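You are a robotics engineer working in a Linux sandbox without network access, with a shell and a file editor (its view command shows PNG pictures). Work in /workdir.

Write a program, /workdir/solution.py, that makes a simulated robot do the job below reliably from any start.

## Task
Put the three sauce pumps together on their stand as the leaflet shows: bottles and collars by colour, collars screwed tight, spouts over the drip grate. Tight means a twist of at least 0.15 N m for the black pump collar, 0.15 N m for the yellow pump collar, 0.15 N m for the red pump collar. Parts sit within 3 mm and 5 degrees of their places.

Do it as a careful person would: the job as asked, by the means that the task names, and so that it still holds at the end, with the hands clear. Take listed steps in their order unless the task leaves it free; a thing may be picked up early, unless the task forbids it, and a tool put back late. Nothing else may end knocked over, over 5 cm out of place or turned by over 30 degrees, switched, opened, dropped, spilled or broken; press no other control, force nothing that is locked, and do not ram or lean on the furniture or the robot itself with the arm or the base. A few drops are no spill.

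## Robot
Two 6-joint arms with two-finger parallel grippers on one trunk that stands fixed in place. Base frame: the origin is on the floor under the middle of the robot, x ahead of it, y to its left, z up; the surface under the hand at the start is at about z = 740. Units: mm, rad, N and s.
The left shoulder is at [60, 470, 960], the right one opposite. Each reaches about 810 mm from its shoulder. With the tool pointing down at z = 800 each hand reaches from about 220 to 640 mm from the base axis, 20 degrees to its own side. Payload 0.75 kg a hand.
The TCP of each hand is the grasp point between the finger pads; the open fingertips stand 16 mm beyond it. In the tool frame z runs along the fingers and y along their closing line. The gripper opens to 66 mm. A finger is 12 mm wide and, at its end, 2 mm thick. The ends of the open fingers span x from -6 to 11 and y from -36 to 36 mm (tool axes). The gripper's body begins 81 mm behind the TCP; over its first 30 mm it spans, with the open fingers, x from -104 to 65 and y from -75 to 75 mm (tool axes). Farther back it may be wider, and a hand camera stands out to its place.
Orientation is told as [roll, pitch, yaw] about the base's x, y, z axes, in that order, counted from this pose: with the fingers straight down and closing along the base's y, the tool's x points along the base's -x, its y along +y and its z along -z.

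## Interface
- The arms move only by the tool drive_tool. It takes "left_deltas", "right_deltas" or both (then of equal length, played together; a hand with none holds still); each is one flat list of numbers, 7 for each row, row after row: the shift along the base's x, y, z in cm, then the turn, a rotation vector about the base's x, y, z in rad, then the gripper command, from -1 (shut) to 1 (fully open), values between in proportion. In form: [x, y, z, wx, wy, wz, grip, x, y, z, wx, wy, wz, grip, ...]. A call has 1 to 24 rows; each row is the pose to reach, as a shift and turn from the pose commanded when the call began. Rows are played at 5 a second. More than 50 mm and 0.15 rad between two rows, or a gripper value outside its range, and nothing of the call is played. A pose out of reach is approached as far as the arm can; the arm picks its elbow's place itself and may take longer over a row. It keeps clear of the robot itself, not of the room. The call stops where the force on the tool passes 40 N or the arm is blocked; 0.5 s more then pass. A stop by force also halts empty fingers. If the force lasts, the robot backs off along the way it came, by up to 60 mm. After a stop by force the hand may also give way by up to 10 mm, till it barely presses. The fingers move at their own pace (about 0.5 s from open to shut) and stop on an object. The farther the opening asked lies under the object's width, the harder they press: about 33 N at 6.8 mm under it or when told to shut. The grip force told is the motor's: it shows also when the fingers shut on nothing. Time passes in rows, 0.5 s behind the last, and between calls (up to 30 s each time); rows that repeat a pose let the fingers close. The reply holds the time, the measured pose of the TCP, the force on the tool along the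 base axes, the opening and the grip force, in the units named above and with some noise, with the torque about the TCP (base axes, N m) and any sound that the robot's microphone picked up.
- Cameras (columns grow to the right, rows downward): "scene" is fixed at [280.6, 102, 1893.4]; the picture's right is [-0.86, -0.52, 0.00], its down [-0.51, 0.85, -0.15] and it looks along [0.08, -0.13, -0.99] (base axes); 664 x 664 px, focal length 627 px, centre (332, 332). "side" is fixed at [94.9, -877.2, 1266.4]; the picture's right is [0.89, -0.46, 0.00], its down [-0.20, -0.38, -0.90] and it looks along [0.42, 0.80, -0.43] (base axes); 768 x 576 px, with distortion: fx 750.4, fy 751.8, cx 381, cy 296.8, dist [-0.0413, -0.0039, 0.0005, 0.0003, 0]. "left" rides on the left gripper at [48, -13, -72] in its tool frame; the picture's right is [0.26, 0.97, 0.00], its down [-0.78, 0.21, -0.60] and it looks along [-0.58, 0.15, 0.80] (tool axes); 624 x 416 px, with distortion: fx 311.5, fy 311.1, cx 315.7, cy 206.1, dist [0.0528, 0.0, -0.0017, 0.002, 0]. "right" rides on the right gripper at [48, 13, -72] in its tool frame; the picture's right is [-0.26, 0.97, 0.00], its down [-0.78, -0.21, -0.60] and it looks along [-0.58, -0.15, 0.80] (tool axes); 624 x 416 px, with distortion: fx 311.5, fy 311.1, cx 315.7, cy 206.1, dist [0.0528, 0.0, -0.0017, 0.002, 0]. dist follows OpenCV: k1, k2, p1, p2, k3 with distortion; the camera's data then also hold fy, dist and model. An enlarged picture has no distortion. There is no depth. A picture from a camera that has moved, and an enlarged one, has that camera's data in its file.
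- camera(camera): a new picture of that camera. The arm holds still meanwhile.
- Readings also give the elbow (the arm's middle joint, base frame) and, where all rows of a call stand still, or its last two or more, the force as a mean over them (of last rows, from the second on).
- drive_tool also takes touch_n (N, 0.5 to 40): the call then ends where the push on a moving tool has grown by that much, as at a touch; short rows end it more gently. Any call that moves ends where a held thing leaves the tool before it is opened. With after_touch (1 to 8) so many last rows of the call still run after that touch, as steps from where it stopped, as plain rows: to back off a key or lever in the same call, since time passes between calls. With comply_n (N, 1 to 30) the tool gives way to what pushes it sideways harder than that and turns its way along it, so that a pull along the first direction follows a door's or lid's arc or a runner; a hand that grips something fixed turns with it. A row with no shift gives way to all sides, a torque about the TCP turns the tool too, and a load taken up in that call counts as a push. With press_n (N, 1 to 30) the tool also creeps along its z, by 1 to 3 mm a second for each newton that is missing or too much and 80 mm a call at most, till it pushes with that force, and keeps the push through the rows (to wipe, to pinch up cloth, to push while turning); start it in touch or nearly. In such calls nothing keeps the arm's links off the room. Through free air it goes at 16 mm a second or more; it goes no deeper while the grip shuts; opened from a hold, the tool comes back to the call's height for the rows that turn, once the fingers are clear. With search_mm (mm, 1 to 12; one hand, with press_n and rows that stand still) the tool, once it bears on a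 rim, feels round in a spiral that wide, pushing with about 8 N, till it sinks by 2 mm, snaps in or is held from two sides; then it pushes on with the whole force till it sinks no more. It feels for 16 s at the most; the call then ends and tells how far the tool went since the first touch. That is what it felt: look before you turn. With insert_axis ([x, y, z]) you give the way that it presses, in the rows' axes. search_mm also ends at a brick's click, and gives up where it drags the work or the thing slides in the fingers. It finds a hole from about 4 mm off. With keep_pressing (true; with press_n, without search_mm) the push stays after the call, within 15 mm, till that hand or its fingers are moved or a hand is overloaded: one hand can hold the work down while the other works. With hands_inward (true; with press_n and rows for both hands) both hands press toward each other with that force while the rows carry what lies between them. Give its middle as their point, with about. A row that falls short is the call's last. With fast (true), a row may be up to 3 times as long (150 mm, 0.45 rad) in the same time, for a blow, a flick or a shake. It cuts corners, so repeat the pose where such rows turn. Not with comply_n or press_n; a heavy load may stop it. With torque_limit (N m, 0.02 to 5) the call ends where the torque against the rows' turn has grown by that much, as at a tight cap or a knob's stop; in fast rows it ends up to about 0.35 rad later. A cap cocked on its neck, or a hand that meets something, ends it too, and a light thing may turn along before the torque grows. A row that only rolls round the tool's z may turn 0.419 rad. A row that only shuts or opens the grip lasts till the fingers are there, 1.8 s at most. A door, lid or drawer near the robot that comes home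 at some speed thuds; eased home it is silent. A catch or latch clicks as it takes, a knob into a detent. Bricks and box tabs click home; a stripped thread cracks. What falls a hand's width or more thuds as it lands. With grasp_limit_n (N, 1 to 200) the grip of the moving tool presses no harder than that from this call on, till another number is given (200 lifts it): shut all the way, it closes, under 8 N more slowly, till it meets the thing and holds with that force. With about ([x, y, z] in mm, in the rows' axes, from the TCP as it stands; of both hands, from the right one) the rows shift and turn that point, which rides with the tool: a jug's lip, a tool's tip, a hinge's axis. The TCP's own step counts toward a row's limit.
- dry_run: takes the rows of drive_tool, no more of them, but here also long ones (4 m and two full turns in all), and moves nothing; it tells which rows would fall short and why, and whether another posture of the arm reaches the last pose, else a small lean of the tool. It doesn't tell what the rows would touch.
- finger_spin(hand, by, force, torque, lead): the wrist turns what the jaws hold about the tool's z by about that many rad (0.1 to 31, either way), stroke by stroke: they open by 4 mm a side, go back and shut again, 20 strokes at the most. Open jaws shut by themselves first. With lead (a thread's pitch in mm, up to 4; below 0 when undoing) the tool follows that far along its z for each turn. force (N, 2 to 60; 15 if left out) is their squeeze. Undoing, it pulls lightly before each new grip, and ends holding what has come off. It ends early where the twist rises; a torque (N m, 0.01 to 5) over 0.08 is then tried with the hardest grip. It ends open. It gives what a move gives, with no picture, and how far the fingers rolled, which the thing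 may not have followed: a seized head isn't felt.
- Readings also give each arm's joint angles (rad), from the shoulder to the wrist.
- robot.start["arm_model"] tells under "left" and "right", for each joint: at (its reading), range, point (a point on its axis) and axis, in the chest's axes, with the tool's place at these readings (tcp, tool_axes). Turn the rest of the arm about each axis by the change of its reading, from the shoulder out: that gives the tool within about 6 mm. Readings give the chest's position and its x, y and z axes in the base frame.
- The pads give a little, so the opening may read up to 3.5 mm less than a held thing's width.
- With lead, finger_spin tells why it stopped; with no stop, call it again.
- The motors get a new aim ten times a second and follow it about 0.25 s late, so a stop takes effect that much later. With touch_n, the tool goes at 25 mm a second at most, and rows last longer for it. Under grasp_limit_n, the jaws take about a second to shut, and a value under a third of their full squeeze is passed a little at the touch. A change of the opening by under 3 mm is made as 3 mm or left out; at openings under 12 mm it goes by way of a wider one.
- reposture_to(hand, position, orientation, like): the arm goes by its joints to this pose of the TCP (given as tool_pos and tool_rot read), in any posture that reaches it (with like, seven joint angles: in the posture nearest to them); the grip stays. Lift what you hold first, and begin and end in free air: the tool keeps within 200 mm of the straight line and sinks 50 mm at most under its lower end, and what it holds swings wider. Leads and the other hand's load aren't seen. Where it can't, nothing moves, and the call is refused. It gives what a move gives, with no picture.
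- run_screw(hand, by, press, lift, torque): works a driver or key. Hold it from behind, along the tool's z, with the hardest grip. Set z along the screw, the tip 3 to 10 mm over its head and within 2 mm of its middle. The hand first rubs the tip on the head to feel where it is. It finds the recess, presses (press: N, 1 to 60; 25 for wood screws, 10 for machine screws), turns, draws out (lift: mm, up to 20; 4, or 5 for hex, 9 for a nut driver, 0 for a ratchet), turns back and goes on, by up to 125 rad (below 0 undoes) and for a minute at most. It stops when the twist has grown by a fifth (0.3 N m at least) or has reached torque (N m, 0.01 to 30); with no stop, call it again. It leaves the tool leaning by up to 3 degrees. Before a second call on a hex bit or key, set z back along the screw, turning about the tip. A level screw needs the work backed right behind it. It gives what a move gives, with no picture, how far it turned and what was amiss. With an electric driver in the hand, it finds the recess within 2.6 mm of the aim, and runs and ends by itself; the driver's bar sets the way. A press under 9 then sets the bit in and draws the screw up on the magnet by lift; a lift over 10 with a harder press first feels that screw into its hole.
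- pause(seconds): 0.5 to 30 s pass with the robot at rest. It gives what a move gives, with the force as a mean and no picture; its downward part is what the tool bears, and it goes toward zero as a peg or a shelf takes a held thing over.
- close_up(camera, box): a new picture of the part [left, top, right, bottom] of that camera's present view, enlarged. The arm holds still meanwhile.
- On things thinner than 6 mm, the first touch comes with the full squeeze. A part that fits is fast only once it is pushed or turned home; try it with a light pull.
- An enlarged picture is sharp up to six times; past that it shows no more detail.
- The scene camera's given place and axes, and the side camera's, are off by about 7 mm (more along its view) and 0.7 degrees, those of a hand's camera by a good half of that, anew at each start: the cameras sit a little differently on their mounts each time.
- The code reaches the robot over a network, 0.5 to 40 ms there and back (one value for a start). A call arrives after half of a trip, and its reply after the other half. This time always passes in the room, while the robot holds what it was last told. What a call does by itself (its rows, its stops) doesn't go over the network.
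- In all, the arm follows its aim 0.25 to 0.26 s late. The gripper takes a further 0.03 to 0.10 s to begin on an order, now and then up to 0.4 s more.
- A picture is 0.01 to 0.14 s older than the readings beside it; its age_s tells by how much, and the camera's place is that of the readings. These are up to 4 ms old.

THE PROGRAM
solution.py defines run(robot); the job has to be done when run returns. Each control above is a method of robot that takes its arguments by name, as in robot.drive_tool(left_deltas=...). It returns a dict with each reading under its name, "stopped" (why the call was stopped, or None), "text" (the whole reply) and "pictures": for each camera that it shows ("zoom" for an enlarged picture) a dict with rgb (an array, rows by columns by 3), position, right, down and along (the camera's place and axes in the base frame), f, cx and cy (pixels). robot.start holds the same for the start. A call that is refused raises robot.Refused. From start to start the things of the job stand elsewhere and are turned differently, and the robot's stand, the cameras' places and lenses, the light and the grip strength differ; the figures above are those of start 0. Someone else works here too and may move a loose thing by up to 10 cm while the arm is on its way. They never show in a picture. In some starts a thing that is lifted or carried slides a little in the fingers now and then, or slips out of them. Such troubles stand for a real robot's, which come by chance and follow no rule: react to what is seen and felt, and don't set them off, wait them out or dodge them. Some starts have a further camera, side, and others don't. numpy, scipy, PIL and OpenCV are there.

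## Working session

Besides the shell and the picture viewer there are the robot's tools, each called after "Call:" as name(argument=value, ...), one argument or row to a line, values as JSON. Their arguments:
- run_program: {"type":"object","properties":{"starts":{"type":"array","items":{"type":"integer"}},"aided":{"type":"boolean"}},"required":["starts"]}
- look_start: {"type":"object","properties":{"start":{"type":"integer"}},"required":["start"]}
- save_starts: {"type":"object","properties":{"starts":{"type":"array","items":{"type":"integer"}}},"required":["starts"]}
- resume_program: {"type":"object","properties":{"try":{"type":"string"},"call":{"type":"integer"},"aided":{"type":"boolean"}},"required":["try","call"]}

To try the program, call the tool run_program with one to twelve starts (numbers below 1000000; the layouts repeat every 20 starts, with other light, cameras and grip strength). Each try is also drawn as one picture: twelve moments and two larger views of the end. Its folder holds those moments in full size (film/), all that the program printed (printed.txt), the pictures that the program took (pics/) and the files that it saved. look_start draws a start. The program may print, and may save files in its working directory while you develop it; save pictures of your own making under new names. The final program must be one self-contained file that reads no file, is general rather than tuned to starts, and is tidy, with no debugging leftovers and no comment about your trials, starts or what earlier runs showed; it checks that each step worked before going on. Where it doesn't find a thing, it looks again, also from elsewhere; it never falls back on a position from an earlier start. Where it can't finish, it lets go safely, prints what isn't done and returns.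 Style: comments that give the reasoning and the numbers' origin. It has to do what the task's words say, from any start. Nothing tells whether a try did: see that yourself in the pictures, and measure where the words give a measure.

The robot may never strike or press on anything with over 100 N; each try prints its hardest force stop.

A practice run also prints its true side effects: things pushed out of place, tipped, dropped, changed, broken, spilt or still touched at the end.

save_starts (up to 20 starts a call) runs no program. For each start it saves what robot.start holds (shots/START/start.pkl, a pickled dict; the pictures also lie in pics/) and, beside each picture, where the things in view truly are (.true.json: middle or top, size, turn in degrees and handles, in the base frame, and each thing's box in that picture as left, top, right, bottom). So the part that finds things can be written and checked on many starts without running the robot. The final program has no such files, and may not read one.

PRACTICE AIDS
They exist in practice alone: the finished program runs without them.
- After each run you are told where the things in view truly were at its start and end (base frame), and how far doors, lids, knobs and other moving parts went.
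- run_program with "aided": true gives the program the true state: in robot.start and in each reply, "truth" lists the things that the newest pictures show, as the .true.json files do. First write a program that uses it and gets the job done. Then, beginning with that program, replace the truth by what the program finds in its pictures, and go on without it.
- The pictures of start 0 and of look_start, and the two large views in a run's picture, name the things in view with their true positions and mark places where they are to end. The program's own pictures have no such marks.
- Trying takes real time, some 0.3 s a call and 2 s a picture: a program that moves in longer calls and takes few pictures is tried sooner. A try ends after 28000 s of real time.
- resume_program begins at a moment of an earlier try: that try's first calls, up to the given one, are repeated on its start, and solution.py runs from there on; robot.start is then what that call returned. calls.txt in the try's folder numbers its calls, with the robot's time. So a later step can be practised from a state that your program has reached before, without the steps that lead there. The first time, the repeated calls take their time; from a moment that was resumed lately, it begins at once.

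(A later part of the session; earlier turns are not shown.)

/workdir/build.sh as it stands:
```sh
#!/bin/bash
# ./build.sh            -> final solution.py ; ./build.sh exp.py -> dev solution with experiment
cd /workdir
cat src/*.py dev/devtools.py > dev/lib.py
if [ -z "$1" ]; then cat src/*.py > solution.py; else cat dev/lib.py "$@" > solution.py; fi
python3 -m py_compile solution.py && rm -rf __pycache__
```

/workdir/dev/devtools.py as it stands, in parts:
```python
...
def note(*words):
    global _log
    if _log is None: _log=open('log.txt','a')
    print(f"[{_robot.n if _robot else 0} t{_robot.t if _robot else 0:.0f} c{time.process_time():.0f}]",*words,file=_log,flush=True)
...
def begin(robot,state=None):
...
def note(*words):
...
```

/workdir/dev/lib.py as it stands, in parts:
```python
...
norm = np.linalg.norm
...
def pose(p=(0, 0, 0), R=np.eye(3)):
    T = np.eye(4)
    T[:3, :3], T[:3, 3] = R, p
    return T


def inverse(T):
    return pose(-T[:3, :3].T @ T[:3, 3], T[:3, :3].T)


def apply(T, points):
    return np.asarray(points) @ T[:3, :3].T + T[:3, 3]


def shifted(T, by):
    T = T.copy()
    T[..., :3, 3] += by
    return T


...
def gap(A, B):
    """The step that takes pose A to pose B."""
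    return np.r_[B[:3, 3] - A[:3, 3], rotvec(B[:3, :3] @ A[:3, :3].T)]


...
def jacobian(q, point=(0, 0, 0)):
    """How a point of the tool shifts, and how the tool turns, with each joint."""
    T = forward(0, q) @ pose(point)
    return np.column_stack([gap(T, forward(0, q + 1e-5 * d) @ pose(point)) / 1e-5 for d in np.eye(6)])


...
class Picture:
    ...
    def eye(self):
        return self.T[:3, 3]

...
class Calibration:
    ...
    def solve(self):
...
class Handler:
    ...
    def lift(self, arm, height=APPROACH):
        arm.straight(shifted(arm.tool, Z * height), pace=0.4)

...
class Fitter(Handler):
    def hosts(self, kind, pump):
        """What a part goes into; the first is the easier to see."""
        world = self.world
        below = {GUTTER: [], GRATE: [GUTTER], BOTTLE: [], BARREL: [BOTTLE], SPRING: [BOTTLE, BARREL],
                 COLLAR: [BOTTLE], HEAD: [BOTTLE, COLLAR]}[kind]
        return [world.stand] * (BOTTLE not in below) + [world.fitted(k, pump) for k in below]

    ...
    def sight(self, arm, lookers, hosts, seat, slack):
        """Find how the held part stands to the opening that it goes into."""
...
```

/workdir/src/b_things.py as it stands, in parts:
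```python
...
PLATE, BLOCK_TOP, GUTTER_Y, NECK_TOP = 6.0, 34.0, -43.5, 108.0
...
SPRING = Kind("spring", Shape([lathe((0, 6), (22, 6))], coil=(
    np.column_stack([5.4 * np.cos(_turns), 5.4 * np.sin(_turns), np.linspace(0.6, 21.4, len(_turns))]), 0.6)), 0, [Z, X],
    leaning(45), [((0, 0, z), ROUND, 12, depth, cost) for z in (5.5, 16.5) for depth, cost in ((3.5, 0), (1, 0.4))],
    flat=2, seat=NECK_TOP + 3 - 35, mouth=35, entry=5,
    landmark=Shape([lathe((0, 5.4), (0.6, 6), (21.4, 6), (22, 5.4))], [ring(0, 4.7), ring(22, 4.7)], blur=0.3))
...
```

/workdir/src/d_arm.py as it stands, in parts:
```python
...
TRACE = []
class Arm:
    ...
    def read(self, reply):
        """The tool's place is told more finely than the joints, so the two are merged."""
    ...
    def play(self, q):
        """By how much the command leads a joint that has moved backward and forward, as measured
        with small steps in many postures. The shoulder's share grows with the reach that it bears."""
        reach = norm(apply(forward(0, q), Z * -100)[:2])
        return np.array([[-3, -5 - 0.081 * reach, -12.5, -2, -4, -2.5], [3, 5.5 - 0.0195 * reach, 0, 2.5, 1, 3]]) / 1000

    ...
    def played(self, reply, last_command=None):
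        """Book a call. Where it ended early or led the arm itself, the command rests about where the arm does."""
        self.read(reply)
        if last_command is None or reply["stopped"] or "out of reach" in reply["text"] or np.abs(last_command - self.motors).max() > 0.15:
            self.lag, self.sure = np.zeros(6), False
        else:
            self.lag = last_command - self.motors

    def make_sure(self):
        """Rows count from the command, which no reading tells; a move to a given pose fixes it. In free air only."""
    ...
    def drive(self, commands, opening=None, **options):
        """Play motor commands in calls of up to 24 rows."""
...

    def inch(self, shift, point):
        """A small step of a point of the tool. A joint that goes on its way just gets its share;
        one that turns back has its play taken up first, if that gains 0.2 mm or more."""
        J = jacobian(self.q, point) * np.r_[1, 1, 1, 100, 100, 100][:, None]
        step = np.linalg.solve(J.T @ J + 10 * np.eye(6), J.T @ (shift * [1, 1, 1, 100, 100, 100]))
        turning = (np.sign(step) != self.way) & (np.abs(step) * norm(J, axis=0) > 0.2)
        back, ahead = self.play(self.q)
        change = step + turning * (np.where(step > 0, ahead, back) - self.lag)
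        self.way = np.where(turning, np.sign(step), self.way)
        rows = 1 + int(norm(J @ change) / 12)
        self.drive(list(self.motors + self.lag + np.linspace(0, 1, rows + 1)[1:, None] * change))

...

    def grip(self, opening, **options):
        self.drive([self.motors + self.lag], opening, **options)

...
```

```bash
cd /workdir && cat src/c_vision.py
```

```text
# ---------------------------------------------------------------------------
# Pictures, and fitting shapes to their edges
# ---------------------------------------------------------------------------

BINS = 8  # edges are told apart by their direction, in steps of 22.5 degrees

# By brightness, green over red and blue over green, each 1 for the table. The bounds lie
# between the values that the things show in light and in shade.
TINTS = {"yellow": lambda r, gr, bg: (bg < 0.38) & (gr > 0.62),
         "red": lambda r, gr, bg: gr < 0.47,
         "black": lambda r, gr, bg: (r < 0.42) & (gr > 0.83) & (bg > 0.75),
         "wood": lambda r, gr, bg: (gr > 0.6) & (gr < 0.87) & (bg > 0.45) & (bg < 0.83),
         "grey": lambda r, gr, bg: (r > 0.3) & (gr > 0.87) & (bg > 0.82),
         "any": lambda r, gr, bg: r > 0}


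class Picture:
    """A picture without distortion, and the pose of its camera (x right, y down, z along)."""

    def __init__(self, rgb, focal, centre, T, blockers=()):
        self.rgb, self.focal, self.centre, self.T = rgb, focal, np.asarray(centre, float), T
        self.size = np.array(rgb.shape[1::-1])
        self.blockers = list(blockers)  # shapes and poses of the grippers when it was taken
        self.known = []                 # shapes and poses whose own edges are accounted for,
        self.covered = []               # and those that account for all edges within them
        self.white = None               # the table's colour as this camera shows it

    @classmethod
    def of(cls, shot, T, blockers=()):
        # The robot counts from the corner of the first pixel, the arrays from its middle.
        return cls(np.ascontiguousarray(shot["rgb"], np.uint8), shot["f"], [shot["cx"] - 0.5, shot["cy"] - 0.5], T, blockers)

    @property
    def eye(self):
        return self.T[:3, 3]

    def pixels(self, points):
        p = (np.asarray(points) - self.eye) @ self.T[:3, :3]
        return p[..., :2] / np.maximum(p[..., 2:], 1e-3) * self.focal + self.centre

    def rays(self, pixels):
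        d = (np.asarray(pixels, float) - self.centre) / self.focal
        return np.concatenate([d, np.ones_like(d[..., :1])], -1) @ self.T[:3, :3].T

    def on_plane(self, pixels, point, normal=Z):
        d = self.rays(pixels)
        return self.eye + d * ((point - self.eye) @ normal / (d @ normal))[..., None]

    def scale(self, point):
        """Pixels per mm at that point."""
        return self.focal / max((point - self.eye) @ self.T[:3, 2], 1.0)

    def inside(self, pixels, border=0):
        return np.all((pixels >= border) & (pixels <= self.size - 1 - border), -1)

    def box(self, point=None, half=None):
        """The box for an enlargement about a point. Past six times it would show nothing more."""
        if point is None:
            return [0, 0, *self.size.tolist()]
        reach = np.clip(half * self.scale(point) / self.size[1], 1 / 12, 1 / 2) * self.size
        middle = np.clip(self.pixels(point) + 0.5, reach, self.size - reach)
        return np.r_[middle - reach, middle + reach].tolist()

    def around(self, point, half):
        """The part that shows half (mm) to all sides of a point."""
        corners = self.pixels(point + half * unit(block((-1, 0, 1), (-1, 0, 1), (-1, 0, 1))) @ self.T[:3, :3].T)
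        low = np.clip(corners.min(0), 0, self.size - 16).astype(int)
        high = np.clip(corners.max(0), low + 16, self.size).astype(int)
        part = Picture(self.rgb[low[1]:high[1], low[0]:high[0]], self.focal, self.centre - low, self.T, self.blockers)
        part.known, part.covered, part.white = self.known, self.covered, self.white
        return part

    def tinted(self, tint, pixels):
        """Whether these pixels have that tint, judged by their ratios to the table's colour."""
        at = np.clip(pixels + 0.5, 0, self.size - 1).astype(int)
        r, g, b = np.moveaxis((self.soft[at[..., 1], at[..., 0]] + 4) / self.white, -1, 0)
        return TINTS[tint](r, g / r, b / g)

    def soft(self):
        return cv2.GaussianBlur(self.rgb.astype(np.float32), (0, 0), 1.0)

    def edges(self):
        """Strength (in units of the grain) and direction of the steepest change of colour.
        The logarithm makes edges in shadow count as much as those in the light, and taking
        off the surroundings' mean leaves out soft shadows and the wood's figure."""
        level = np.log(self.soft + 25)
        gx, gy = cv2.Sobel(level, -1, 1, 0, scale=1 / 8), cv2.Sobel(level, -1, 0, 1, scale=1 / 8)
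        xx, yy, xy = (cv2.transform(a * b, np.full((1, 3), 1 / 3)) for a, b in ((gx, gx), (gy, gy), (gx, gy)))
        strength = np.sqrt((xx + yy) / 2 + np.hypot((xx - yy) / 2, xy))
        grain = 1.4 * np.percentile(strength[::3, ::3], 25) + 0.001
        strength = np.maximum(strength - 0.7 * cv2.GaussianBlur(strength, (0, 0), 2.5), 0) / grain
        return strength, np.arctan2(2 * xy, xx - yy) / 2

    def nearest(self):
        """For each direction, how many quarter pixels it is to the next such edge."""
        strength, turn = self.edges
        parts = [np.int16(np.minimum(strength, 200) * 100 * f(turn)) for f in (np.cos, np.sin)]
        thin = cv2.Canny(*parts, 130, 260, L2gradient=True) > 0
        for shape, T in self.known:
            middle = apply(T, shape.middle)
            if self.inside(self.pixels(middle), -shape.radius * self.scale(middle)):
                points, normals = self.outline(shape, T, count=int(25 * shape.radius))
                wide = 1.3 * self.scale(middle)
                u, v = np.clip(self.pixels(points)[:, None, None] + 0.5 + normals[:, None, None] * np.arange(-wide, wide, 0.7)[:, None]
                               + normals[:, None, None, ::-1] * [1, -1] * np.linspace(-wide, wide, 5)[:, None, None],
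                               0, self.size - 1).astype(int).T
                along = np.abs(np.cos(turn[v, u]) * normals[:, 0] + np.sin(turn[v, u]) * normals[:, 1]) > 0.9
                thin[v[along], u[along]] = False
        cover = np.zeros(thin.shape, np.uint8)
        for shape, T in self.covered:
            for hull in shape.hulls:
                rim = cv2.convexHull(np.int32(self.pixels(apply(T, hull.points)) + 0.5))
                cv2.polylines(cv2.fillConvexPoly(cover, rim, 1), [rim], True, 1, int(2 * self.scale(T[:3, 3])) + 1)
        thin &= cover == 0
        lower = np.floor(turn * (BINS / np.pi)).astype(np.int8) % BINS
        return np.array([cv2.convertScaleAbs(cv2.distanceTransform(
            np.uint8(~(thin & ((lower == k) | (lower == (k - 1) % BINS)))), cv2.DIST_L2, 3), alpha=4) for k in range(BINS)])

    def visible(self, shape, T, others, count):
        """Those of so many edge points (base frame) that show, and the edges' normals in the picture."""
        points, along = shape.outline(apply(inverse(T), self.eye), count)
        points, along = apply(T, points), along @ T[:3, :3].T
        seen = self.inside(self.pixels(points), 3)
        seen[seen] = ~hidden(points[seen], self.eye, [*self.blockers, *others])
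        points, along = points[seen], along[seen]
        return points, unit(self.pixels(points + 0.1 * along) - self.pixels(points))[:, ::-1] * [1, -1]

    def outline(self, shape, T, others=(), count=240):
        """The same, with more points where little of the shape shows."""
        points, normals = self.visible(shape, T, others, count)
        if 0 < len(points) < 0.35 * count:
            return self.visible(shape, T, others, int(count * min(0.45 * count / len(points), 5)))
        return points, normals

    def move(self, M):
        """Correct the pose of the camera, and so of the fingers beside it."""
        self.T, self.blockers = M @ self.T, [(shape, M @ T) for shape, T in self.blockers]

    def agreement(self, shape, T, others=()):
        """The share of the visible outline that lies on edges, beyond what would by chance."""
        points, normals = self.outline(shape, T, others, 300)
        if len(points) < 50:
            return 0.0
        scale = self.scale(apply(T, shape.middle))
        aside = np.array([0, -3.5, -2, 2, 3.5])[:, None, None] * max(scale, 2)
        at = np.clip(self.pixels(points) + aside * normals + 0.5, 0, self.size - 1).astype(int)
        near = self.nearest[direction_bins(normals), at[..., 1], at[..., 0]] / 4
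        on = np.exp(-0.5 * (near / np.hypot(1.1, 0.3 * scale)) ** 2).mean(1)
        return on[0] - 0.6 * on[1:].mean()

    def evidence(self, shape, T, others=()):
        """The agreement, weighted so that of two poses the one that explains more edges wins."""
        length = len(self.visible(shape, T, others, 300)[0]) / 300 * shape.showing(apply(inverse(T), self.eye))[-1]
        return self.agreement(shape, T, others) * min(length / shape.radius / 9, 1.5) ** 0.4

    def offsets(self, pixels, normals, reach):
        """How far along each normal the most telling edge within reach lies, and how clear it is."""
        steps = np.arange(-np.ceil(reach) - 2, np.ceil(reach) + 3)
        at = (pixels[:, None] + normals[:, None] * steps[:, None]).astype(np.float32)
        sideways = (normals[:, None, ::-1] * [1.5, -1.5]).astype(np.float32)
        colours = sum(cv2.remap(self.soft, at + k * sideways, None, cv2.INTER_LINEAR, borderMode=cv2.BORDER_REPLICATE)
                      for k in (-1, 0, 1))
        change = norm(colours[:, 2:] - colours[:, :-2], axis=-1)
        strength, turn = (cv2.remap(layer, at[:, 2:-2], None, cv2.INTER_NEAREST) for layer in self.edges)
        agree = np.abs(np.cos(turn) * normals[:, :1] + np.sin(turn) * normals[:, 1:]) > 0.88
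        tops = (change[:, 1:-1] >= change[:, 2:]) & (change[:, 1:-1] > change[:, :-2]) & agree & (strength > 0.7)
        clear = tops * strength / (strength + 1.5)
        exact = steps[2:-2] + peak(change[:, :-2], change[:, 1:-1], change[:, 2:])
        best = np.arange(len(pixels)), (clear * np.exp(-2 * np.minimum((exact / reach) ** 2, 20))).argmax(1)
        return np.where(clear[best] > 0, exact[best], 0), clear[best]


def hidden(points, eye, others):
    """Which points these shapes hide from the eye, with a margin for their own uncertainty."""
    sight, behind = unit(points - eye), np.zeros(len(points), bool)
    for shape, T in others:
        near = ~behind & (norm(np.cross(sight, apply(T, shape.middle) - eye), axis=1) < shape.radius)
        if near.any():
            back = inverse(T)
            behind[near] = shape.hides(apply(back, eye), apply(back, points[near] - 2 * sight[near]), 0.5)
    return behind


def peak(before, at, after):
    """Where a parabola through three neighbouring values has its top."""
    return 0.5 * (before - after) / np.minimum(before - 2 * at + after, -1e-9)


def told_pose(shot):
    """The camera's pose as the robot tells it."""
    u, _, vt = np.linalg.svd(np.column_stack([shot["right"], shot["down"], shot["along"]]))
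    return pose(shot["position"], u @ vt)


def freedom(shift, turn, axes=np.eye(3)):
    """The spread of a pose: so many mm along, and so many rad about, each of these axes."""
    spread = np.zeros((6, 6))
    spread[:3, :3], spread[3:, 3:] = axes * shift, axes * turn
    return spread


def stepped(shape, T, step):
    """T shifted, and turned about the shape's middle."""
    middle, R = apply(T, shape.middle), rotation(step[3:])
    return pose(middle + step[:3] + R @ (T[:3, 3] - middle), R @ T[:3, :3])


def direction_bins(normals):
    return np.round(np.arctan2(normals[:, 1], normals[:, 0]) * (BINS / np.pi)).astype(int) % BINS


def search(shape, T, pictures, spread, others=()):
    """A swarm of poses about T closes in on the one whose outline lies best on the edges,
    while the distance at which an edge still counts shrinks. It is given in units of the spread."""
    chance = np.random.default_rng(1)
    middle = apply(T, shape.middle)
    width = max(norm(spread[:3], axis=1).max(), 0.6 * shape.radius * norm(spread[3:], axis=1).max())
    swarm, lead = chance.normal(size=(700, 6)), np.zeros(6)
    swarm[0] = 0
    for generation, slack in enumerate(np.geomspace(max(width / 3, 0.8), 0.5, 9)):
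        if generation % 3 == 0:
            best = stepped(shape, T, spread @ lead)
            views = [(picture, *picture.outline(shape, best, others, 110)) for picture in pictures]
            unturn = T @ inverse(best)
        steps = swarm @ spread.T
        turns = Rotation.from_rotvec(steps[:, 3:]).as_matrix()
        total, counted = 0, 1e-9
        for picture, points, normals in views:
            moved = (apply(unturn, points) - middle) @ turns.transpose(0, 2, 1) + (middle + steps[:, None, :3])
            at = np.clip(picture.pixels(moved) + 0.5, 0, picture.size - 1).astype(int)
            worth = np.exp(-0.5 * (np.arange(256) / 4 / min(np.hypot(slack * picture.scale(middle), 0.8), 25)) ** 2)
            total = total + worth[picture.nearest[direction_bins(normals), at[..., 1], at[..., 0]]].sum(1)
            counted += len(points)
        leaders = swarm[np.argsort(0.004 * (swarm**2).sum(1) - total / counted)[:30]]
        lead = leaders[0]
        a, b, c = leaders[np.int_(30 * chance.random((3, 260)) ** 1.5)]
        swarm = np.vstack([leaders, a + 0.6 * (b - c) * chance.random((260, 1))
                           + chance.normal(size=(260, 6)) * chance.random((260, 1)) * 2 * slack / width])
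    return lead


def polish(shape, origin, pictures, spread, others=(), reaches=(1.5, 1.0, 0.7, 0.5, 0.4), doubt=0.0, lead=np.zeros(6)):
    """Least squares on the edges' exact places. Each picture may be off sideways by about doubt
    (mm), and is moved to agree."""
    T, x = stepped(shape, origin, spread @ lead), np.r_[lead, np.zeros(2 * len(pictures))]
    for reach in reaches:
        middle = apply(T, shape.middle)
        normal, right = np.eye(len(x)), -x
        for k, picture in enumerate(pictures):
            points, normals = picture.outline(shape, T, others, 400)
            if len(points) < 12:
                continue
            scale = picture.scale(middle)
            pixels, window = picture.pixels(points), np.hypot(reach * scale, 1.5)
            offsets, clear = picture.offsets(pixels, normals, window)
            slope = np.column_stack([((picture.pixels(points + 0.01 * d) - pixels) * normals).sum(1) for d in np.eye(3)]) * 100
            J = np.zeros((len(points), len(x)))
            J[:, :6] = np.hstack([slope, np.cross(points - middle, slope)]) @ spread
            J[:, 6 + 2 * k:8 + 2 * k] = -doubt * slope @ picture.T[:3, :2]
            close = 1 / (1 + (2 * offsets / window) ** 2) ** 2
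            # Neighbouring points err together: a picture counts as 30 independent ones,
            # each good to a third of a pixel and to the shape's own blur.
            weight = clear * close * (30 / 400) / (0.33**2 + (shape.blur * scale) ** 2)
            normal, right = normal + J.T @ (J * weight[:, None]), right + J.T @ (weight * offsets)
        step = np.linalg.solve(normal, right)
        x = x + step
        T = stepped(shape, origin, spread @ x[:6])
        for picture, off in zip(pictures, step[6:].reshape(-1, 2)):
            picture.move(pose(picture.T[:3, :2] @ off * doubt))
    return T


def fit(shape, T, pictures, spread, others=(), doubt=0.0):
    """The pose near T in which the shape best fits the pictures."""
    reach = shape.radius + 2 * norm(spread[:3], axis=1).max() + 8
    pictures = [picture.around(apply(T, shape.middle), reach) for picture in pictures]
    return polish(shape, T, pictures, spread, others, doubt=doubt, lead=search(shape, T, pictures, spread, others))


def from_above(pictures, low, high, scale):
    """What pictures from one eye show of a rectangle of the table, as one picture looking
    straight down, in which a flat thing has the same size everywhere."""
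    eye, size = pictures[0].eye, np.int_(np.subtract(high, low)[::-1] * scale)
    view = Picture(np.zeros((size[1], size[0], 3), np.uint8), scale * (eye[2] - TABLE), scale * (high - eye[:2])[::-1],
                   pose(eye, frame(-Z, -Y)), pictures[0].blockers)
    for picture in pictures:
        corners = np.float32([[0, 0], [1, 0], [1, 1], [0, 1]]) * picture.size * 0.2 + picture.size * 0.4
        H = cv2.getPerspectiveTransform(np.float32(corners), np.float32(view.pixels(eye + picture.rays(corners))))
        shrink = picture.scale(np.r_[np.add(low, high) / 2, TABLE]) / scale
        source = cv2.GaussianBlur(picture.rgb, (0, 0), 0.4 * shrink) if shrink > 1.5 else picture.rgb
        covered = cv2.warpPerspective(np.ones(source.shape[:2], np.uint8), H, size, flags=cv2.INTER_NEAREST) > 0
        view.rgb[covered] = cv2.warpPerspective(source, H, size, flags=cv2.INTER_CUBIC, borderMode=cv2.BORDER_REPLICATE)[covered]
    colours = view.rgb[::5, ::5].reshape(-1, 3)
    view.white = np.median(colours[colours[:, 2] >= np.percentile(colours[colours[:, 0] > 0, 2], 65)], 0) + 4.0
    return view


def resting(kind, up, at, step, all_round=False):
    """The kind's poses on the table with its middle at a place, turned in steps of this angle
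    (all round, or until they look the same again)."""
    R = frame(up, Y if abs(unit(up)[1]) < 0.9 else X).T
    middle = np.r_[at, TABLE - ((kind.shape.corners - kind.shape.middle) @ R[2]).min()]
    period = 2 * np.pi / (kind.symmetry or 1e9) if abs(R[2, 2]) > 0.999 and not all_round else 2 * np.pi
    return [pose(middle - rz(yaw) @ R @ kind.shape.middle, rz(yaw) @ R)
            for yaw in np.linspace(0, period, 1 + int(period / step), endpoint=False)]


def spot(view, kind, tint, rests, at, half, count):
    """For each rest, the likeliest poses of a kind within half (mm) of a place in a view from
    above, with their scores: its outline is slid over the edges in steps of 2 mm."""
    centre = np.r_[at, TABLE]
    scale = view.scale(centre)
    cells, spare = int(half / 2), int(kind.shape.radius * 0.65) + 6
    grid = np.arange(-cells - spare, cells + spare + 1) * 2.0
    part = view.around(centre, grid[-1])
    u, v = np.clip(np.int_(part.pixels(centre)[:, None] + grid * scale + 0.5), 0, part.size[:, None] - 1)
    worth = np.uint8(250 * np.exp(-0.5 * (np.arange(256) / 4 / scale / 1.6) ** 2))
    # In a tangle of edges anything fits, so part of what fits by chance is taken off.
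    maps = [np.int16(m) - 0.6 * cv2.GaussianBlur(m, (0, 0), 3.5) for m in worth[part.nearest[:, v[:, None], u]]]
    off_colour = ~part.tinted(tint, np.stack(np.meshgrid(u, v), -1))
    if off_colour.mean() > 0.999:
        return []
    windows = np.lib.stride_tricks.sliding_window_view(np.int16([*maps, off_colour]), (2 * cells + 1,) * 2, (1, 2))
    origin, found = view.pixels(centre), []

    def cells_of(pixels):
        return np.clip(np.round((pixels - origin) / scale / 2).astype(int) + spare, 0, 2 * spare).T[::-1]

    for rest in rests:
        poses = resting(kind, rest, at, 4.5 / kind.shape.radius)
        best, which = np.full(windows.shape[-2:], -1.0), np.zeros(windows.shape[-2:], int)
        for k, T in enumerate(poses):
            points, along = kind.shape.outline(apply(inverse(T), view.eye), 64 if kind.shape.radius < 100 else 110)
            pixels, ahead = view.pixels(apply(T, [points, points + 0.1 * along]))
            bins = direction_bins((ahead - pixels)[:, ::-1] * [1, -1])
            score = windows[(bins, *cells_of(pixels))].sum(0, dtype=np.int16) / (250 * len(points))
            if tint != "any":
                score -= 0.5 * windows[(BINS, *cells_of(view.pixels(apply(T, kind.shape.core))))].mean(0)
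            which[score > best], best = k, np.maximum(best, score)
        rows, columns = np.nonzero(best == cv2.dilate(best, np.ones((7, 7))))
        for k in np.argsort(-best[rows, columns])[:count]:
            T = poses[which[rows[k], columns[k]]]
            middle = apply(T, kind.shape.middle)
            moved = view.on_plane(view.pixels(middle) + 2 * scale * (np.array([columns[k], rows[k]]) - cells), middle)
            found.append((best[rows[k], columns[k]], shifted(T, moved - middle)))
    return found
```

```bash
cd /workdir && cat src/e_calibration.py; ls runs; ls start0/pics
```

```text
# ---------------------------------------------------------------------------
# Calibration. The hands lie degrees off their readings, but constant offsets of
# the joints and of the cameras' mounts explain that to a third of a pixel. They
# are found by looking at the leaflet's print from several postures.
# ---------------------------------------------------------------------------

class SceneCamera:
    def __init__(self, robot):
        self.robot = robot
        self.whole = Picture.of(robot.start["pictures"]["scene"], told_pose(robot.start["pictures"]["scene"]))

    def enlarged(self, box):
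        return Picture.of(self.robot.close_up(camera="scene", box=box)["pictures"]["zoom"], self.whole.T)

    def picture(self, centre=None, half=None):
        """The whole view, or an enlargement that shows half (mm) to all sides of a point."""
        return self.enlarged(self.whole.box(centre, half))

    def tiles(self, low, high):
        """Fourfold enlargements that cover a rectangle of the table."""
        xs, ys = np.meshgrid(*np.linspace(low, high, 30).T)
        pixels = self.whole.pixels(np.column_stack([xs.ravel(), ys.ravel(), np.full(xs.size, TABLE + 30)]))
        size = self.whole.size / 4
        return [self.enlarged(np.r_[cell * size, (cell + 1) * size].tolist())
                for cell in np.unique(pixels[self.whole.inside(pixels)] // size, axis=0)]


def grey(rgb):
    return cv2.normalize(cv2.cvtColor(rgb, cv2.COLOR_RGB2GRAY), None, 0, 255, cv2.NORM_MINMAX)


def find_leaflet(picture):
    """The middle of the densest cluster of corners behind the parts: that is the print."""
    corners = cv2.goodFeaturesToTrack(grey(picture.rgb), 1500, 0.02, 3).reshape(-1, 2)
    points = picture.on_plane(corners, Z * (TABLE + 100))
    points = points[(points[:, 0] > 600) & (np.abs(points[:, 1]) < 600)]
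    if len(points) < 50:
        raise Trouble("the leaflet is not in the scene camera's picture")
    middle = points[np.argmax([(norm(points - p, axis=1) < 130).sum() for p in points])]
    for _ in range(5):
        middle = points[norm(points - middle, axis=1) < 200].mean(0)
    return middle


class Calibration:
    # Unknowns: the leaflet's plane (lean, heading, x), the scene camera's error, then for each
    # arm its joints' offsets and its camera's error. Their spreads are the robot's stated ones.
    SPREAD = np.r_[0.2, 0.3, 60, [7] * 3, [0.01] * 3,
                   np.tile(np.r_[0.02, 0.008, 0.008, 0.04, 0.04, 0.04, [3] * 3, [0.006] * 3], 2)]

    def __init__(self, scene, arms):
        self.scene, self.arms = scene, arms
        self.told = scene.whole.T
        self.middle = find_leaflet(scene.picture())
        self.print = scene.picture(self.middle, 250)
        self.grey = grey(self.print.rgb)
        self.sift = cv2.SIFT_create(1500, contrastThreshold=0.02)
        self.keys = self.sift.detectAndCompute(self.grey, None)
        self.views = []
        self.x = np.zeros(len(self.SPREAD))

    def plane(self, x):
        lean, turn = rad(60) + x[0], x[1]
        return self.middle + X * x[2], rz(turn) @ ry(-lean) @ Z

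    def on_leaflet(self, pixels, x):
        self.print.T = nudged(self.told, x[3:9])
        return self.print.on_plane(pixels, *self.plane(x))

    def of_arm(self, hand, x):
        own = x[9:21] if hand == "left" else x[21:33]
        return own[:6], nudged(self.arms[hand].told_mount, own[6:])

    def predicted(self, picture, pixels, x):
        offsets, mount = self.of_arm(picture.hand, x)
        picture.T = forward(SHOULDER[picture.hand], picture.motors + offsets) @ mount
        return picture.pixels(self.on_leaflet(pixels, x))

    def match(self, picture):
        """Corners of the print and where this picture shows them; None if too few are found."""
        square = self.print.pixels(self.middle) + 100 * np.float32([[-1, -1], [1, -1], [1, 1], [-1, 1]])
        H = cv2.getPerspectiveTransform(np.float32(square), np.float32(self.predicted(picture, square, self.x)))
        view = grey(picture.rgb)

        def warped():
            return cv2.warpPerspective(view, H, self.grey.shape[::-1], flags=cv2.WARP_INVERSE_MAP | cv2.INTER_CUBIC)

        keys, descriptors = self.sift.detectAndCompute(warped(), None)
        if len(keys) < 20:
            return None
        pairs = [a for a, b in cv2.BFMatcher().knnMatch(descriptors, self.keys[1], 2) if a.distance < 0.85 * b.distance]
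        here = np.array([self.keys[0][m.trainIdx].pt for m in pairs]).reshape(-1, 2)
        there = np.array([keys[m.queryIdx].pt for m in pairs]).reshape(-1, 2)
        if len(here) < 14:
            return None
        correction, good = cv2.findHomography(here, there, cv2.USAC_MAGSAC, 3.0, maxIters=20000)
        if correction is None or good.sum() < 12:
            return None
        H = H @ correction
        # Key points are coarse; patches of the print, correlated, are good to a tenth of a pixel.
        soft = cv2.GaussianBlur(self.grey, (0, 0), 1.2)
        corners = cv2.goodFeaturesToTrack(soft, 400, 0.05, 8).reshape(-1, 2).astype(int)
        corners = corners[self.print.inside(corners, 20)]
        for _ in range(2):
            flat, found = warped(), []
            for u, v in corners:
                s = cv2.matchTemplate(flat[v - 18:v + 19, u - 18:u + 19], soft[v - 12:v + 13, u - 12:u + 13],
                                      cv2.TM_CCOEFF_NORMED)
                j, i = np.unravel_index(s.argmax(), s.shape)
                if s[j, i] > 0.8 and 0 < i < 12 and 0 < j < 12:
                    found.append([u, v, u + i - 6 + peak(*s[j, i - 1:i + 2]), v + j - 6 + peak(*s[j - 1:j + 2, i])])
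            if len(found) < 50:
                return None
            here, there = np.array(found)[:, :2], cv2.perspectiveTransform(np.array(found)[None, :, 2:], H)[0]
            H, good = cv2.findHomography(here, there, cv2.RANSAC, 0.7)
            if H is None or good.sum() < 45:
                return None
        keep = np.flatnonzero(good)
        keep = keep[np.linspace(0, len(keep) - 1, 40).astype(int)]
        return picture, here[keep], there[keep]

    def misses(self, x):
        return [self.predicted(picture, here, x) - there for picture, here, there in self.views]

    def solve(self):
        def residuals(y):
            # A view's corners share most of their error, so each counts as good to one pixel only.
            return np.concatenate([m.ravel() for m in self.misses(y * self.SPREAD)] + [y])

        self.x = least_squares(residuals, self.x / self.SPREAD, max_nfev=12).x * self.SPREAD
        self.scene.whole.T = nudged(self.told, self.x[3:9])
        for hand, arm in self.arms.items():
            arm.offsets, arm.mount = self.of_arm(hand, self.x)

    def station(self, arm, place, roll):
        """The arm's camera at this place relative to the leaflet, with the print in the upper
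        half of its picture, which the fingers leave free."""
        middle = self.plane(self.x)[0]
        eye = np.array([middle[0] - place[0], SIDE[arm.hand] * place[1], place[2]])
        camera = frame(middle - eye, np.cross(Z, middle - eye)) @ rz(SIDE[arm.hand] * roll) @ rx(-0.3)
        q = posture(arm.base, pose(eye, camera) @ inverse(arm.mount))
        return q if workable(q) else None

    def leaflet(self):
        """The leaflet's pose: the middle of its foot, from the print's outermost corners."""
        point, normal = self.plane(self.x)
        R = frame(Z, -normal)
        corners = self.on_leaflet(np.vstack([here for _, here, _ in self.views]), self.x)
        across = (corners - point) @ R[:, 1]
        foot = point + R[:, 1] * (across.min() + across.max()) / 2 + Z * (TABLE - point[2])
        return pose(foot + R[:, 0] * ((point - foot) @ normal / (R[:, 0] @ normal)), R)

    def run(self):
        # Back from the leaflet, out to the arm's side, height, and roll. These bend each joint
        # differently, and keep the fingers 60 mm over the bottles and the hands apart.
        stations = [(430, 380, 1090, 0.0), (300, 430, 1060, -0.7), (230, 300, 1120, 0.5), (330, 190, 1030, -0.5),
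                    (440, 170, 1100, 0.6), (470, 260, 1030, -0.2), (350, 300, 1180, 0.8), (300, 220, 1100, 0.0),
                    (400, 320, 1040, 0.4), (360, 260, 1130, -0.4)]
        for *place, roll in stations:
            moves = {arm: [q] for arm in self.arms.values() if (q := self.station(arm, place, roll)) is not None}
            if not moves:
                continue
            follow_together(moves)
            matches = [self.match(arm.picture()) for arm in moves]
            self.views += [m for m in matches if m]
            counts = [sum(view[0].hand == hand for view in self.views) for hand in self.arms]
            if any(matches) and (max(counts) <= 2 or min(counts) >= 6):
                self.solve()
            if min(counts) >= 6:
                break
        if min(sum(view[0].hand == hand for view in self.views) for hand in self.arms) < 4:
            raise Trouble("the hands' cameras did not see the leaflet often enough")
        self.solve()
001_start0
003_start0
004_start8
004_start9
005_start3
006_start0
006_start13
007_start5
008_start5
009_start0
009_start13
009_start6
010_start13
011_start0
012_start0
012_start1
012_start2
012_start3
012_start4
012_start5
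012_start6
012_start7
012_start8
012_start9
013_start14
013_start16
013_start3
014_start1
015_start1
016_start0
016_start5
017_start5
018_start5
019_start5
020_start0
020_start5
021_start0
021_start5
022_start5
023_start5
024_start5
025_start5
026_start0
026_start3
026_start5
026_start6
027_start0
027_start3
027_start5
028_start5
029_start5
030_start5
031_start5
000_left.json
000_left.png
000_right.json
000_right.png
000_scene.json
000_scene.png
000_side.json
000_side.png
```

View /workdir/start0/pics/000_scene.png

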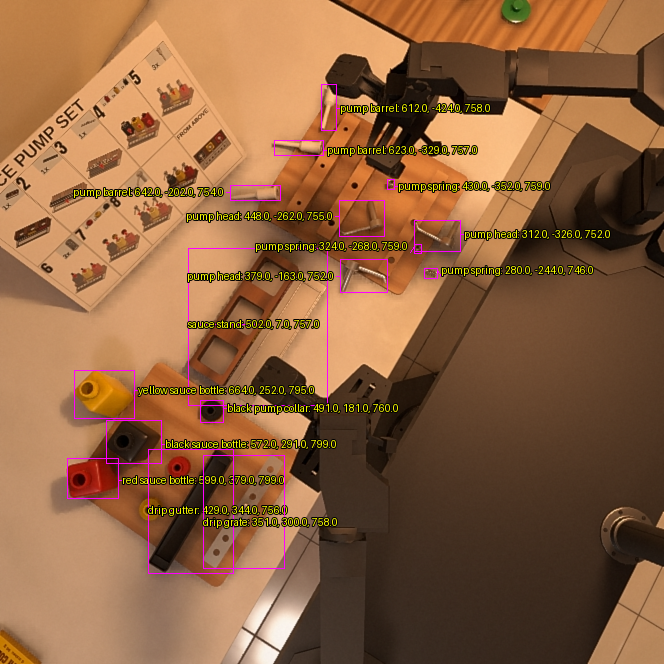

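```bash
cd /workdir && cat runs/031_start5/log.txt | cut -c1-260; ls runs/024_start5 runs/024_start5/state; tail -60 runs/024_start5/log.txt | cut -c1-220
```

```text
[0 t0 c1] 0.0 (1.5 -0.4 12.7) (-1.2 -0.3 8.5) (0.1 0.5 9.0) (-0.6 -0.2 6.4) (0.3 -0.5 5.6) (0.8 -0.6 4.1) (0.2 -0.3 2.3) (-0.4 1.9 -1.9) rot2
[0 t0 c1] 0.0 (3.1 -1.0 11.7) (-0.4 0.8 11.0) (-0.4 1.5 10.0) (0.5 -0.2 9.6) (0.3 -0.3 8.6) (0.4 -0.1 5.8) (0.1 -0.0 4.5) (-0.5 0.6 1.8) (0.0 0.2 0.6) rot3
[0 t0 c1] 0.0 (2.6 0.1 16.7) (0.5 0.4 16.3) (0.6 0.1 13.8) (0.9 0.1 13.5) (0.3 0.2 12.4) (-0.1 0.0 9.5) (-1.1 0.7 1.9) (-1.2 0.3 1.5) (-1.5 -0.5 -2.7) rot10
[0 t0 c1] 0.0 (-2.2 0.6 12.6) (-0.9 -0.3 13.4) (0.1 -0.4 11.1) (1.2 -1.1 10.1) (-0.1 0.3 7.6) (-1.2 1.5 2.5) (-0.6 0.9 -0.4) rot5
[0 t0 c1] rms [0.77 0.78 4.9 ]
[0 t0 c1] 0.6 (-0.1 2.5 11.6) (-0.3 1.5 12.5) (0.5 0.0 10.4) (0.6 -0.8 8.9) (-0.5 0.7 6.5) (-0.9 1.1 4.6) (-0.9 -0.2 0.5) rot7
[0 t0 c1] 0.6 (-1.2 0.7 14.8) (0.5 -1.2 19.3) (0.5 0.2 16.1) (0.2 -0.1 12.2) (-0.7 0.4 9.6) (-0.3 0.3 7.9) (0.6 -0.2 6.6) (-0.2 -0.2 4.0) (-0.3 0.1 2.8) (-0.5 0.2 -0.1) rot2
[0 t0 c1] 0.6 (-1.9 0.0 16.9) (0.3 0.1 19.1) (0.5 0.1 17.1) (0.2 0.3 15.6) (0.2 -0.7 14.2) (-0.7 -1.0 11.6) (-0.9 -0.4 8.8) (-0.4 -0.1 6.5) (-0.7 0.6 3.2) (-0.8 0.6 -0.7) rot8
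[0 t0 c1] 0.6 (-1.4 1.7 13.2) (1.2 0.3 17.4) (-0.6 0.4 13.4) (-1.0 -0.4 11.2) (-0.2 0.0 7.4) (0.6 0.2 7.6) (0.2 0.4 6.1) (0.8 0.2 4.6) (-0.1 -0.3 1.9) (0.2 -0.4 -0.4) rot2
[0 t0 c1] rms [0.61 0.49 5.02]
[0 t0 c1] 1.3 (1.2 0.0 11.6) (0.4 -0.4 13.3) (0.2 -0.2 12.0) (-0.8 -0.1 9.9) (0.0 -0.7 8.8) (-0.5 -0.5 5.6) (-0.2 -0.7 4.6) (0.3 -0.5 2.4) (0.2 -0.6 0.6) rot3
[0 t0 c1] 1.3 (1.5 1.3 12.5) (0.5 0.7 14.9) (-0.0 0.0 11.2) (0.5 -0.8 8.7) (0.3 -0.7 7.4) (-0.2 0.1 5.9) (-0.2 0.0 4.2) (-0.3 0.5 2.8) (0.2 -0.7 -2.7) rot9
[0 t0 c1] 1.3 (2.0 -1.5 10.2) (0.9 -1.1 13.6) (-0.2 0.1 11.2) (0.2 0.5 8.6) (0.1 -0.9 6.0) (-0.1 -0.9 6.2) (0.2 -0.4 1.4) (-0.5 0.2 -0.7) rot6
[0 t0 c1] 1.3 (3.5 -2.0 12.1) (-0.5 -0.3 15.7) (-1.1 0.1 14.8) (-1.0 0.9 11.3) (0.5 0.3 6.3) (-0.6 0.2 4.4) (-0.5 -0.2 0.7) (0.1 -0.2 0.4) rot4
[0 t0 c1] rms [0.32 0.51 4.05]
[0 t0 c1] 0 (0.2 -2.4 11.3) (-0.2 -0.1 14.0) (-0.4 -0.2 11.7) (0.3 -0.0 10.4) (-0.4 -0.2 8.4) (0.2 0.0 6.8) (-0.0 -0.1 4.2) (-0.2 -0.2 2.6) (-0.0 -0.1 0.2) rot4
[0 t0 c1] 0 (-1.7 2.7 13.2) (-1.3 -0.1 14.5) (-0.1 0.0 12.7) (0.0 0.1 9.3) (-0.5 -0.1 7.9) (0.4 -0.4 5.4) (-0.1 -0.2 2.9) (-0.1 -0.4 1.9) (-0.5 -0.1 0.2) rot7
[0 t0 c1] 0 (-1.6 -0.3 12.7) (-1.8 -0.3 14.6) (-0.3 -0.3 12.7) (-0.7 -0.4 10.8) (-0.4 -0.1 8.1) (-0.4 -0.2 5.8) (0.0 -0.1 4.1) (-0.0 -0.1 1.6) (-0.0 0.1 0.4) rot4
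[0 t0 c1] 0 (1.6 -1.7 13.1) (1.1 0.4 14.9) (-0.1 0.5 12.3) (-0.6 0.4 9.5) (0.3 0.3 7.4) (-0.0 -0.1 5.4) (0.6 -0.2 4.1) (0.4 -0.2 2.4) (0.2 -0.2 1.1) (-0.7 -0.4 -0.5) rot2
[0 t0 c1] rms [0.33 0.22 3.44]
[0 t0 c1] 0.5 (1.7 1.0 12.0) (-0.0 -0.9 19.7) rot9
[0 t0 c1] 0.5 (-0.9 0.4 9.8) (-1.0 0.9 11.5) (-0.8 -0.3 7.4) (0.7 -1.5 10.5) rot8
[0 t0 c1] 0.5 (0.6 -3.1 9.9) (-0.2 -0.8 14.9) rot2
[0 t0 c1] 0.5 (-0.0 3.3 12.0) (0.7 1.0 13.2) (-0.9 -0.2 8.0) (-0.6 -0.4 6.1) (-1.2 -0.1 3.3) (-1.2 -0.1 -0.1) rot12
[0 t0 c1] rms [ 0.92  1.14 10.64]
runs/024_start5:
calls.txt
film
film.png
log.txt
pics
printed.txt
show
solution.py
state
trace.txt

runs/024_start5/state:
0158_above.pkl
0175_in.pkl
0179_bottle-black.pkl
0220_above.pkl
0236_in.pkl
0240_bottle-yellow.pkl
0253_above.pkl
0301_in.pkl
0305_bottle-red.pkl
0319_above.pkl
0340_in.pkl
0344_barrel-black.pkl
0358_above.pkl
0377_in.pkl
0381_barrel-yellow.pkl
0415_above.pkl
0434_in.pkl
0438_barrel-red.pkl
0455_above.pkl
0486_in.pkl
0490_spring-black.pkl
0504_above.pkl
0520_in.pkl
0524_spring-yellow.pkl
0538_above.pkl
0574_trouble.pkl
[524 t673 c46]   register left yellow bottle 0.67 [1.1  0.17 0.02] [0.02 0.03 0.01]
[524 t673 c46]   register left barrel 0.03 [ 0.21 -0.39  0.11] [0. 0. 0.]
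[524 t673 c46]   locate spring [0. 0.] [ 0.  0.  0.  0.  0. -0.]
[524 t673 c46] check spring 0.0 [ 0.  0.  0.  0.  0. -0.] TRUE [([-0.1, 30.1, 89.0], 253.0, 0), ([-85.1, 27.1, 89.0], 210.0, 0)]
[524 t673 c46] CHECKPOINT spring-yellow 524
[524 t673 c47] plans [('right', 0.53)]
[526 t678 c47] examine spring 1 [0.55 0.49 0.49] [-8.08 -2.19 -1.18 -0.26 11.25  0.24]
[526 t678 c47]   base [ 5.05 -0.69 -0.93]
[526 t678 c47] take spring right cost 0.01 tool [ 513.51 -186.16  777.  ] [ 0.  0. -1.] grasp [-1.29  1.53 29.  ] 32.0
[528 t683 c48] examine spring 1 [0.57 0.5 ] [ 1.24  1.13  0.15 -0.    0.07  0.03]
[528 t683 c48]   both [ 1.15  1.12  0.12 -0.    0.07 -0.02]
[528 t683 c48]   base [ 3.89 -1.81 -0.97]
[534 t690 c48]   miss [-0.41 -0.53  1.63 -0.    0.01  0.  ]
[535 t690 c48]   width 10.6 of 12.0
[537 t695 c48] observer 3.1542222904828727
[538 t697 c48] CHECKPOINT above 538
[539 t697 c48]   register right red bottle 0.62 [ 0.52  0.22 -0.11] [ 0.13 -0.5  -0.2 ]
[539 t697 c48]   register right barrel 0.7 [ 0.27  0.4  -0.03] [-0.  0.  0.]
[540 t697 c49]   register left red bottle 0.51 [-0.33  2.02 -0.07] [-0.14 -0.1  -0.15]
[540 t697 c49]   register left barrel 0.69 [-0.04 -0.08 -0.06] [0. 0. 0.]
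[540 t697 c49]   locate spring [0.59 0.52] [-0.28 -1.66  1.79  2.47 -3.17  0.07]
[540 t697 c49] sight spring to seat [  0.86   1.32 -51.66  -2.08   3.     0.55] TRUE [([-0.1, 30.1, 89.0], 253.0, 0), ([86.2, 29.1, 138.0], 195.0, 1), ([-85.1, 27.1, 89.0], 210.0, 0)]
[544 t700 c49]   register right red bottle 0.63 [-0.34 -0.58  0.22] [ 0.27 -0.   -0.02]
[544 t700 c49]   register right barrel 0.6 [ 0.28  0.53 -0.02] [-0.  0. -0.]
[545 t700 c49]   register left red bottle 0.47 [-0.23  0.11 -0.04] [-0.05  0.01 -0.  ]
[545 t700 c49]   register left barrel 0.7 [ 0.05 -0.39  0.09] [0. 0. 0.]
[545 t700 c49]   locate spring [0.56 0.5 ] [ 0.15  0.27  0.02  1.53  1.   -0.01]
[545 t700 c49] sight spring to seat [  0.84  -0.98 -38.47  -1.5   -1.01  -0.08] TRUE [([-0.1, 30.1, 89.0], 253.0, 0), ([83.2, 28.9, 124.0], 195.0, 4), ([-85.1, 27.1, 89.0], 210.0, 0)]
[550 t704 c49]   hover [ 0.2  -1.16 -2.53  0.    0.1  -0.03]
[551 t704 c49]     lower [-0.12 -2.43 -6.36 -0.55  0.53 -0.14] lead [-0.04 -0.6   0.5 ] 0
[552 t705 c49]     lower [-0.37 -2.56 -5.26 -0.59  0.66  0.18] lead [-0.2  -2.04 -2.63] 0
[553 t706 c49]     lower [-0.24 -0.93 -4.95 -0.28  0.59  0.12] lead [-0.23 -1.89 -3.44] 1
[554 t706 c49]     lower [-0.15 -0.99 -4.94 -0.44  0.38  0.09] lead [-0.26 -2.55 -3.72] 2
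[555 t706 c49]   register right red bottle 0.67 [-0.73 -0.48 -0.18] [ 0.11 -0.08 -0.09]
[555 t706 c49]   register right barrel 0.57 [0.34 0.74 0.01] [-0.  0. -0.]
[556 t706 c49]   register left red bottle 0.45 [0.14 0.2  0.06] [-0.04  0.01 -0.  ]
[556 t706 c49]   register left barrel 0.69 [ 0.09 -0.48  0.15] [0. 0. 0.]
[556 t706 c49]   locate spring [0.55 0.36] [-0.78  1.12  0.32  1.43  1.85  0.  ]
[556 t706 c50] sight spring to seat [  1.5   -3.33 -32.02  -1.92  -1.5    0.1 ] TRUE [([-0.1, 30.1, 89.0], 253.0, 0), ([82.2, 28.8, 122.0], 195.0, 1), ([-85.1, 27.1, 89.0], 210.0, 0)]
[556 t706 c50]   depth 2.9888914944137923 wanted 8
[561 t711 c50]   register right red bottle 0.67 [-0.15 -0.55  0.11] [-0.16  0.02 -0.07]
[561 t711 c50]   register right barrel 0.2 [0.17 0.01 0.01] [-0.  0. -0.]
[562 t711 c50]   register left red bottle 0.44 [ 0.04  0.26 -0.38] [-0.03 -0.    0.  ]
[562 t711 c50]   register left barrel 0.77 [ 0.54 -0.06  0.08] [0. 0. 0.]
[562 t711 c50]   locate spring [0.57 0.5 ] [ 1.07  0.15  3.22  3.06 -6.56  0.03]
[562 t711 c50] sight spring to seat [ -0.39   0.29 -40.9   -3.48   6.68   0.16] TRUE [([-0.1, 30.1, 89.0], 253.0, 0), ([85.1, 30.0, 127.0], 195.0, 3), ([-85.1, 27.1, 89.0], 210.0, 0)]
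[567 t717 c50]   hover [-1.2   0.03  0.86 -0.05  0.1   0.04]
[568 t717 c50]     lower [-0.94  0.37 -1.54 -0.17  0.16  0.04] lead [-2.87  1.25 -1.1 ] 0
[569 t718 c50]     lower [-0.83  0.57 -1.23 -0.18  0.17  0.04] lead [-3.47  1.8  -2.25] 1
[570 t719 c50]     lower [-0.87  0.43 -1.24 -0.25  0.21 -0.01] lead [-4.11  2.18 -2.26] 2
[571 t719 c50]   register right red bottle 0.69 [-0.53 -0.69  0.31] [ 0.07 -0.19  0.29]
[571 t719 c50]   register right barrel 0.39 [0.4  0.59 0.03] [-0.  0.  0.]
[572 t719 c50]   register left red bottle 0.45 [-0.97 -0.28  0.04] [-0.02 -0.01 -0.01]
[572 t719 c50]   register left barrel 0.67 [-0.04 -0.52  0.14] [0. 0. 0.]
[572 t719 c50]   locate spring [0.61 0.38] [ 0.85  0.68  3.05 11.5  -8.01  0.83]
[572 t719 c50] sight spring to seat [ -0.91  -0.96 -34.39 -11.82   8.14  -0.8 ] TRUE [([-0.1, 30.1, 89.0], 253.0, 0), ([85.1, 30.0, 120.0], 197.0, 12), ([-85.1, 27.1, 89.0], 210.0, 0)]
[572 t719 c50]   depth 0.6488286654805506 wanted 5
[574 t722 c50] TROUBLE the right arm is at the end of its reach
[574 t722 c50] TROUBLE the right arm is at the end of its reach
[574 t722 c50] CHECKPOINT trouble 574
```

```bash
cd /workdir && python3 - <<'E'
import re
p='src/d_arm.py'; s=open(p).read()
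a=s.index('    def inch(self'); b=s.index('    def grip(self')
s=s[:a]+'''    @property
    def pressing(self):
        """How far (mm) the command leads the tool beyond the joints' play; each mm presses with about 2 N."""
        return jacobian(self.q)[:3] @ (self.lag - np.clip(self.lag, *self.play(self.q)))

    def inch(self, shift, point, way, stride):
        """A small step of a point of the tool: this shift, and a stride along the way. Turning
        the shoulder or the elbow back jolts the tool, so the stride is varied to avoid that.
        A joint that must turn back has most of its play taken up first."""
        weight = np.r_[1, 1, 1, 100, 100, 100]
        J = jacobian(self.q, point) * weight[:, None]
        strides = stride * np.array([1, 1.3, 0.7, 1.6, 0.4, 2, 0])
        steps = (shift + np.outer(strides, np.r_[way, 0, 0, 0])) * weight @ np.linalg.solve(J.T @ J + 10 * np.eye(6), J.T).T
        turnings = (np.sign(steps) != self.way) & (np.abs(steps) * norm(J, axis=0) > 0.2)
        best = (turnings @ [0, 3, 1, 0, 0, 0]).argmin()
        step, turning, (back, ahead) = steps[best], turnings[best], self.play(self.q)
        change = step + turning * 0.85 * (np.where(step > 0, ahead, back) - self.lag)
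        self.way = np.where(turning, np.sign(step), self.way)
        rows = 1 + int(norm(J @ change) / 12)
        self.drive(list(self.motors + self.lag + np.linspace(0, 1, rows + 1)[1:, None] * change))

    def close_in(self, T, point=(0, 0, 0), way=-Z, stride=2.5):
        """Inch along a way till the tool is at T, steering a point of it onto the line that leads there.
        Each call is carried out to about 0.4 mm, anew every time, so only part of a miss is corrected.
        It ends early where something holds the tool back, and tells how far was left to go."""
        for _ in range(60):
            miss = gap(self.tool @ pose(point), T @ pose(point))
            left = miss[:3] @ way
            TRACE.append(-miss)
            if left < 0.7 or self.pressing @ way > 3:
                break
            aside, turn = miss[:3] - left * way, miss[3:] * np.clip(norm(miss[3:]) / 0.015, 0, 0.7)
            self.inch(np.r_[aside * np.clip(norm(aside) / 1.5, 0.5, 0.85), turn], point, way, min(left, stride))
        return left

'''+s[b:]
open(p,'w').write(s)
p='src/b_things.py'; s=open(p).read()
s=s.replace("seat=NECK_TOP + 3 - 35, mouth=35, entry=5","seat=NECK_TOP + 3 - 33, mouth=33, entry=5")
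open(p,'w').write(s)
E
cat > dev/e13.py <<'E'
def _run(robot):
    job,e=begin(robot,'/workdir/runs/024_start5/state/0538_above.pkl'); A=job.arms; robot=job.robot
    arm=A[e['arm']]; lookers=[A[h] for h in e['lookers']]; seat=shifted(e['seat'],Z*2); kind=SPRING; hosts=job.hosts(kind,e['pump'])
    over=shifted(seat,Z*kind.mouth); pt=apply(inverse(arm.grasp),apply(inverse(seat),over[:3,3]-Z*kind.mouth))
    for a in A.values(): a.make_sure()
    job.sight(arm,lookers,hosts,seat,3)
    for off in ((1.5,0),(0,-2),(-2,1)):
        TRACE.clear(); arm.close_in(shifted(over,np.r_[off,3])@arm.grasp,pt); note(np.array(TRACE)[:,:3].round(1).tolist())
        job.sight(arm,lookers,hosts,seat,1.5)
        r=robot.drive_tool(right_deltas=[0,0,0,0,0,0,-1]*2,press_n=6,search_mm=4,insert_axis=[0,0,-1]); arm.played(r)
        note('after',gap(arm.carried,over)*[1,1,1,57,57,57],arm.width,r['stopped'],[l for l in r['text'].split('\n') if not l.startswith(('left','right','chest'))])
        job.sight(arm,lookers,hosts,seat,2)
        job.lift(arm,25); arm.make_sure()
        job.sight(arm,lookers,hosts,seat,2)
def run(robot):
    try: _run(robot)
    except Exception as e: print(repr(e))
E
./build.sh dev/e13.py
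```

```text
(no output)
```

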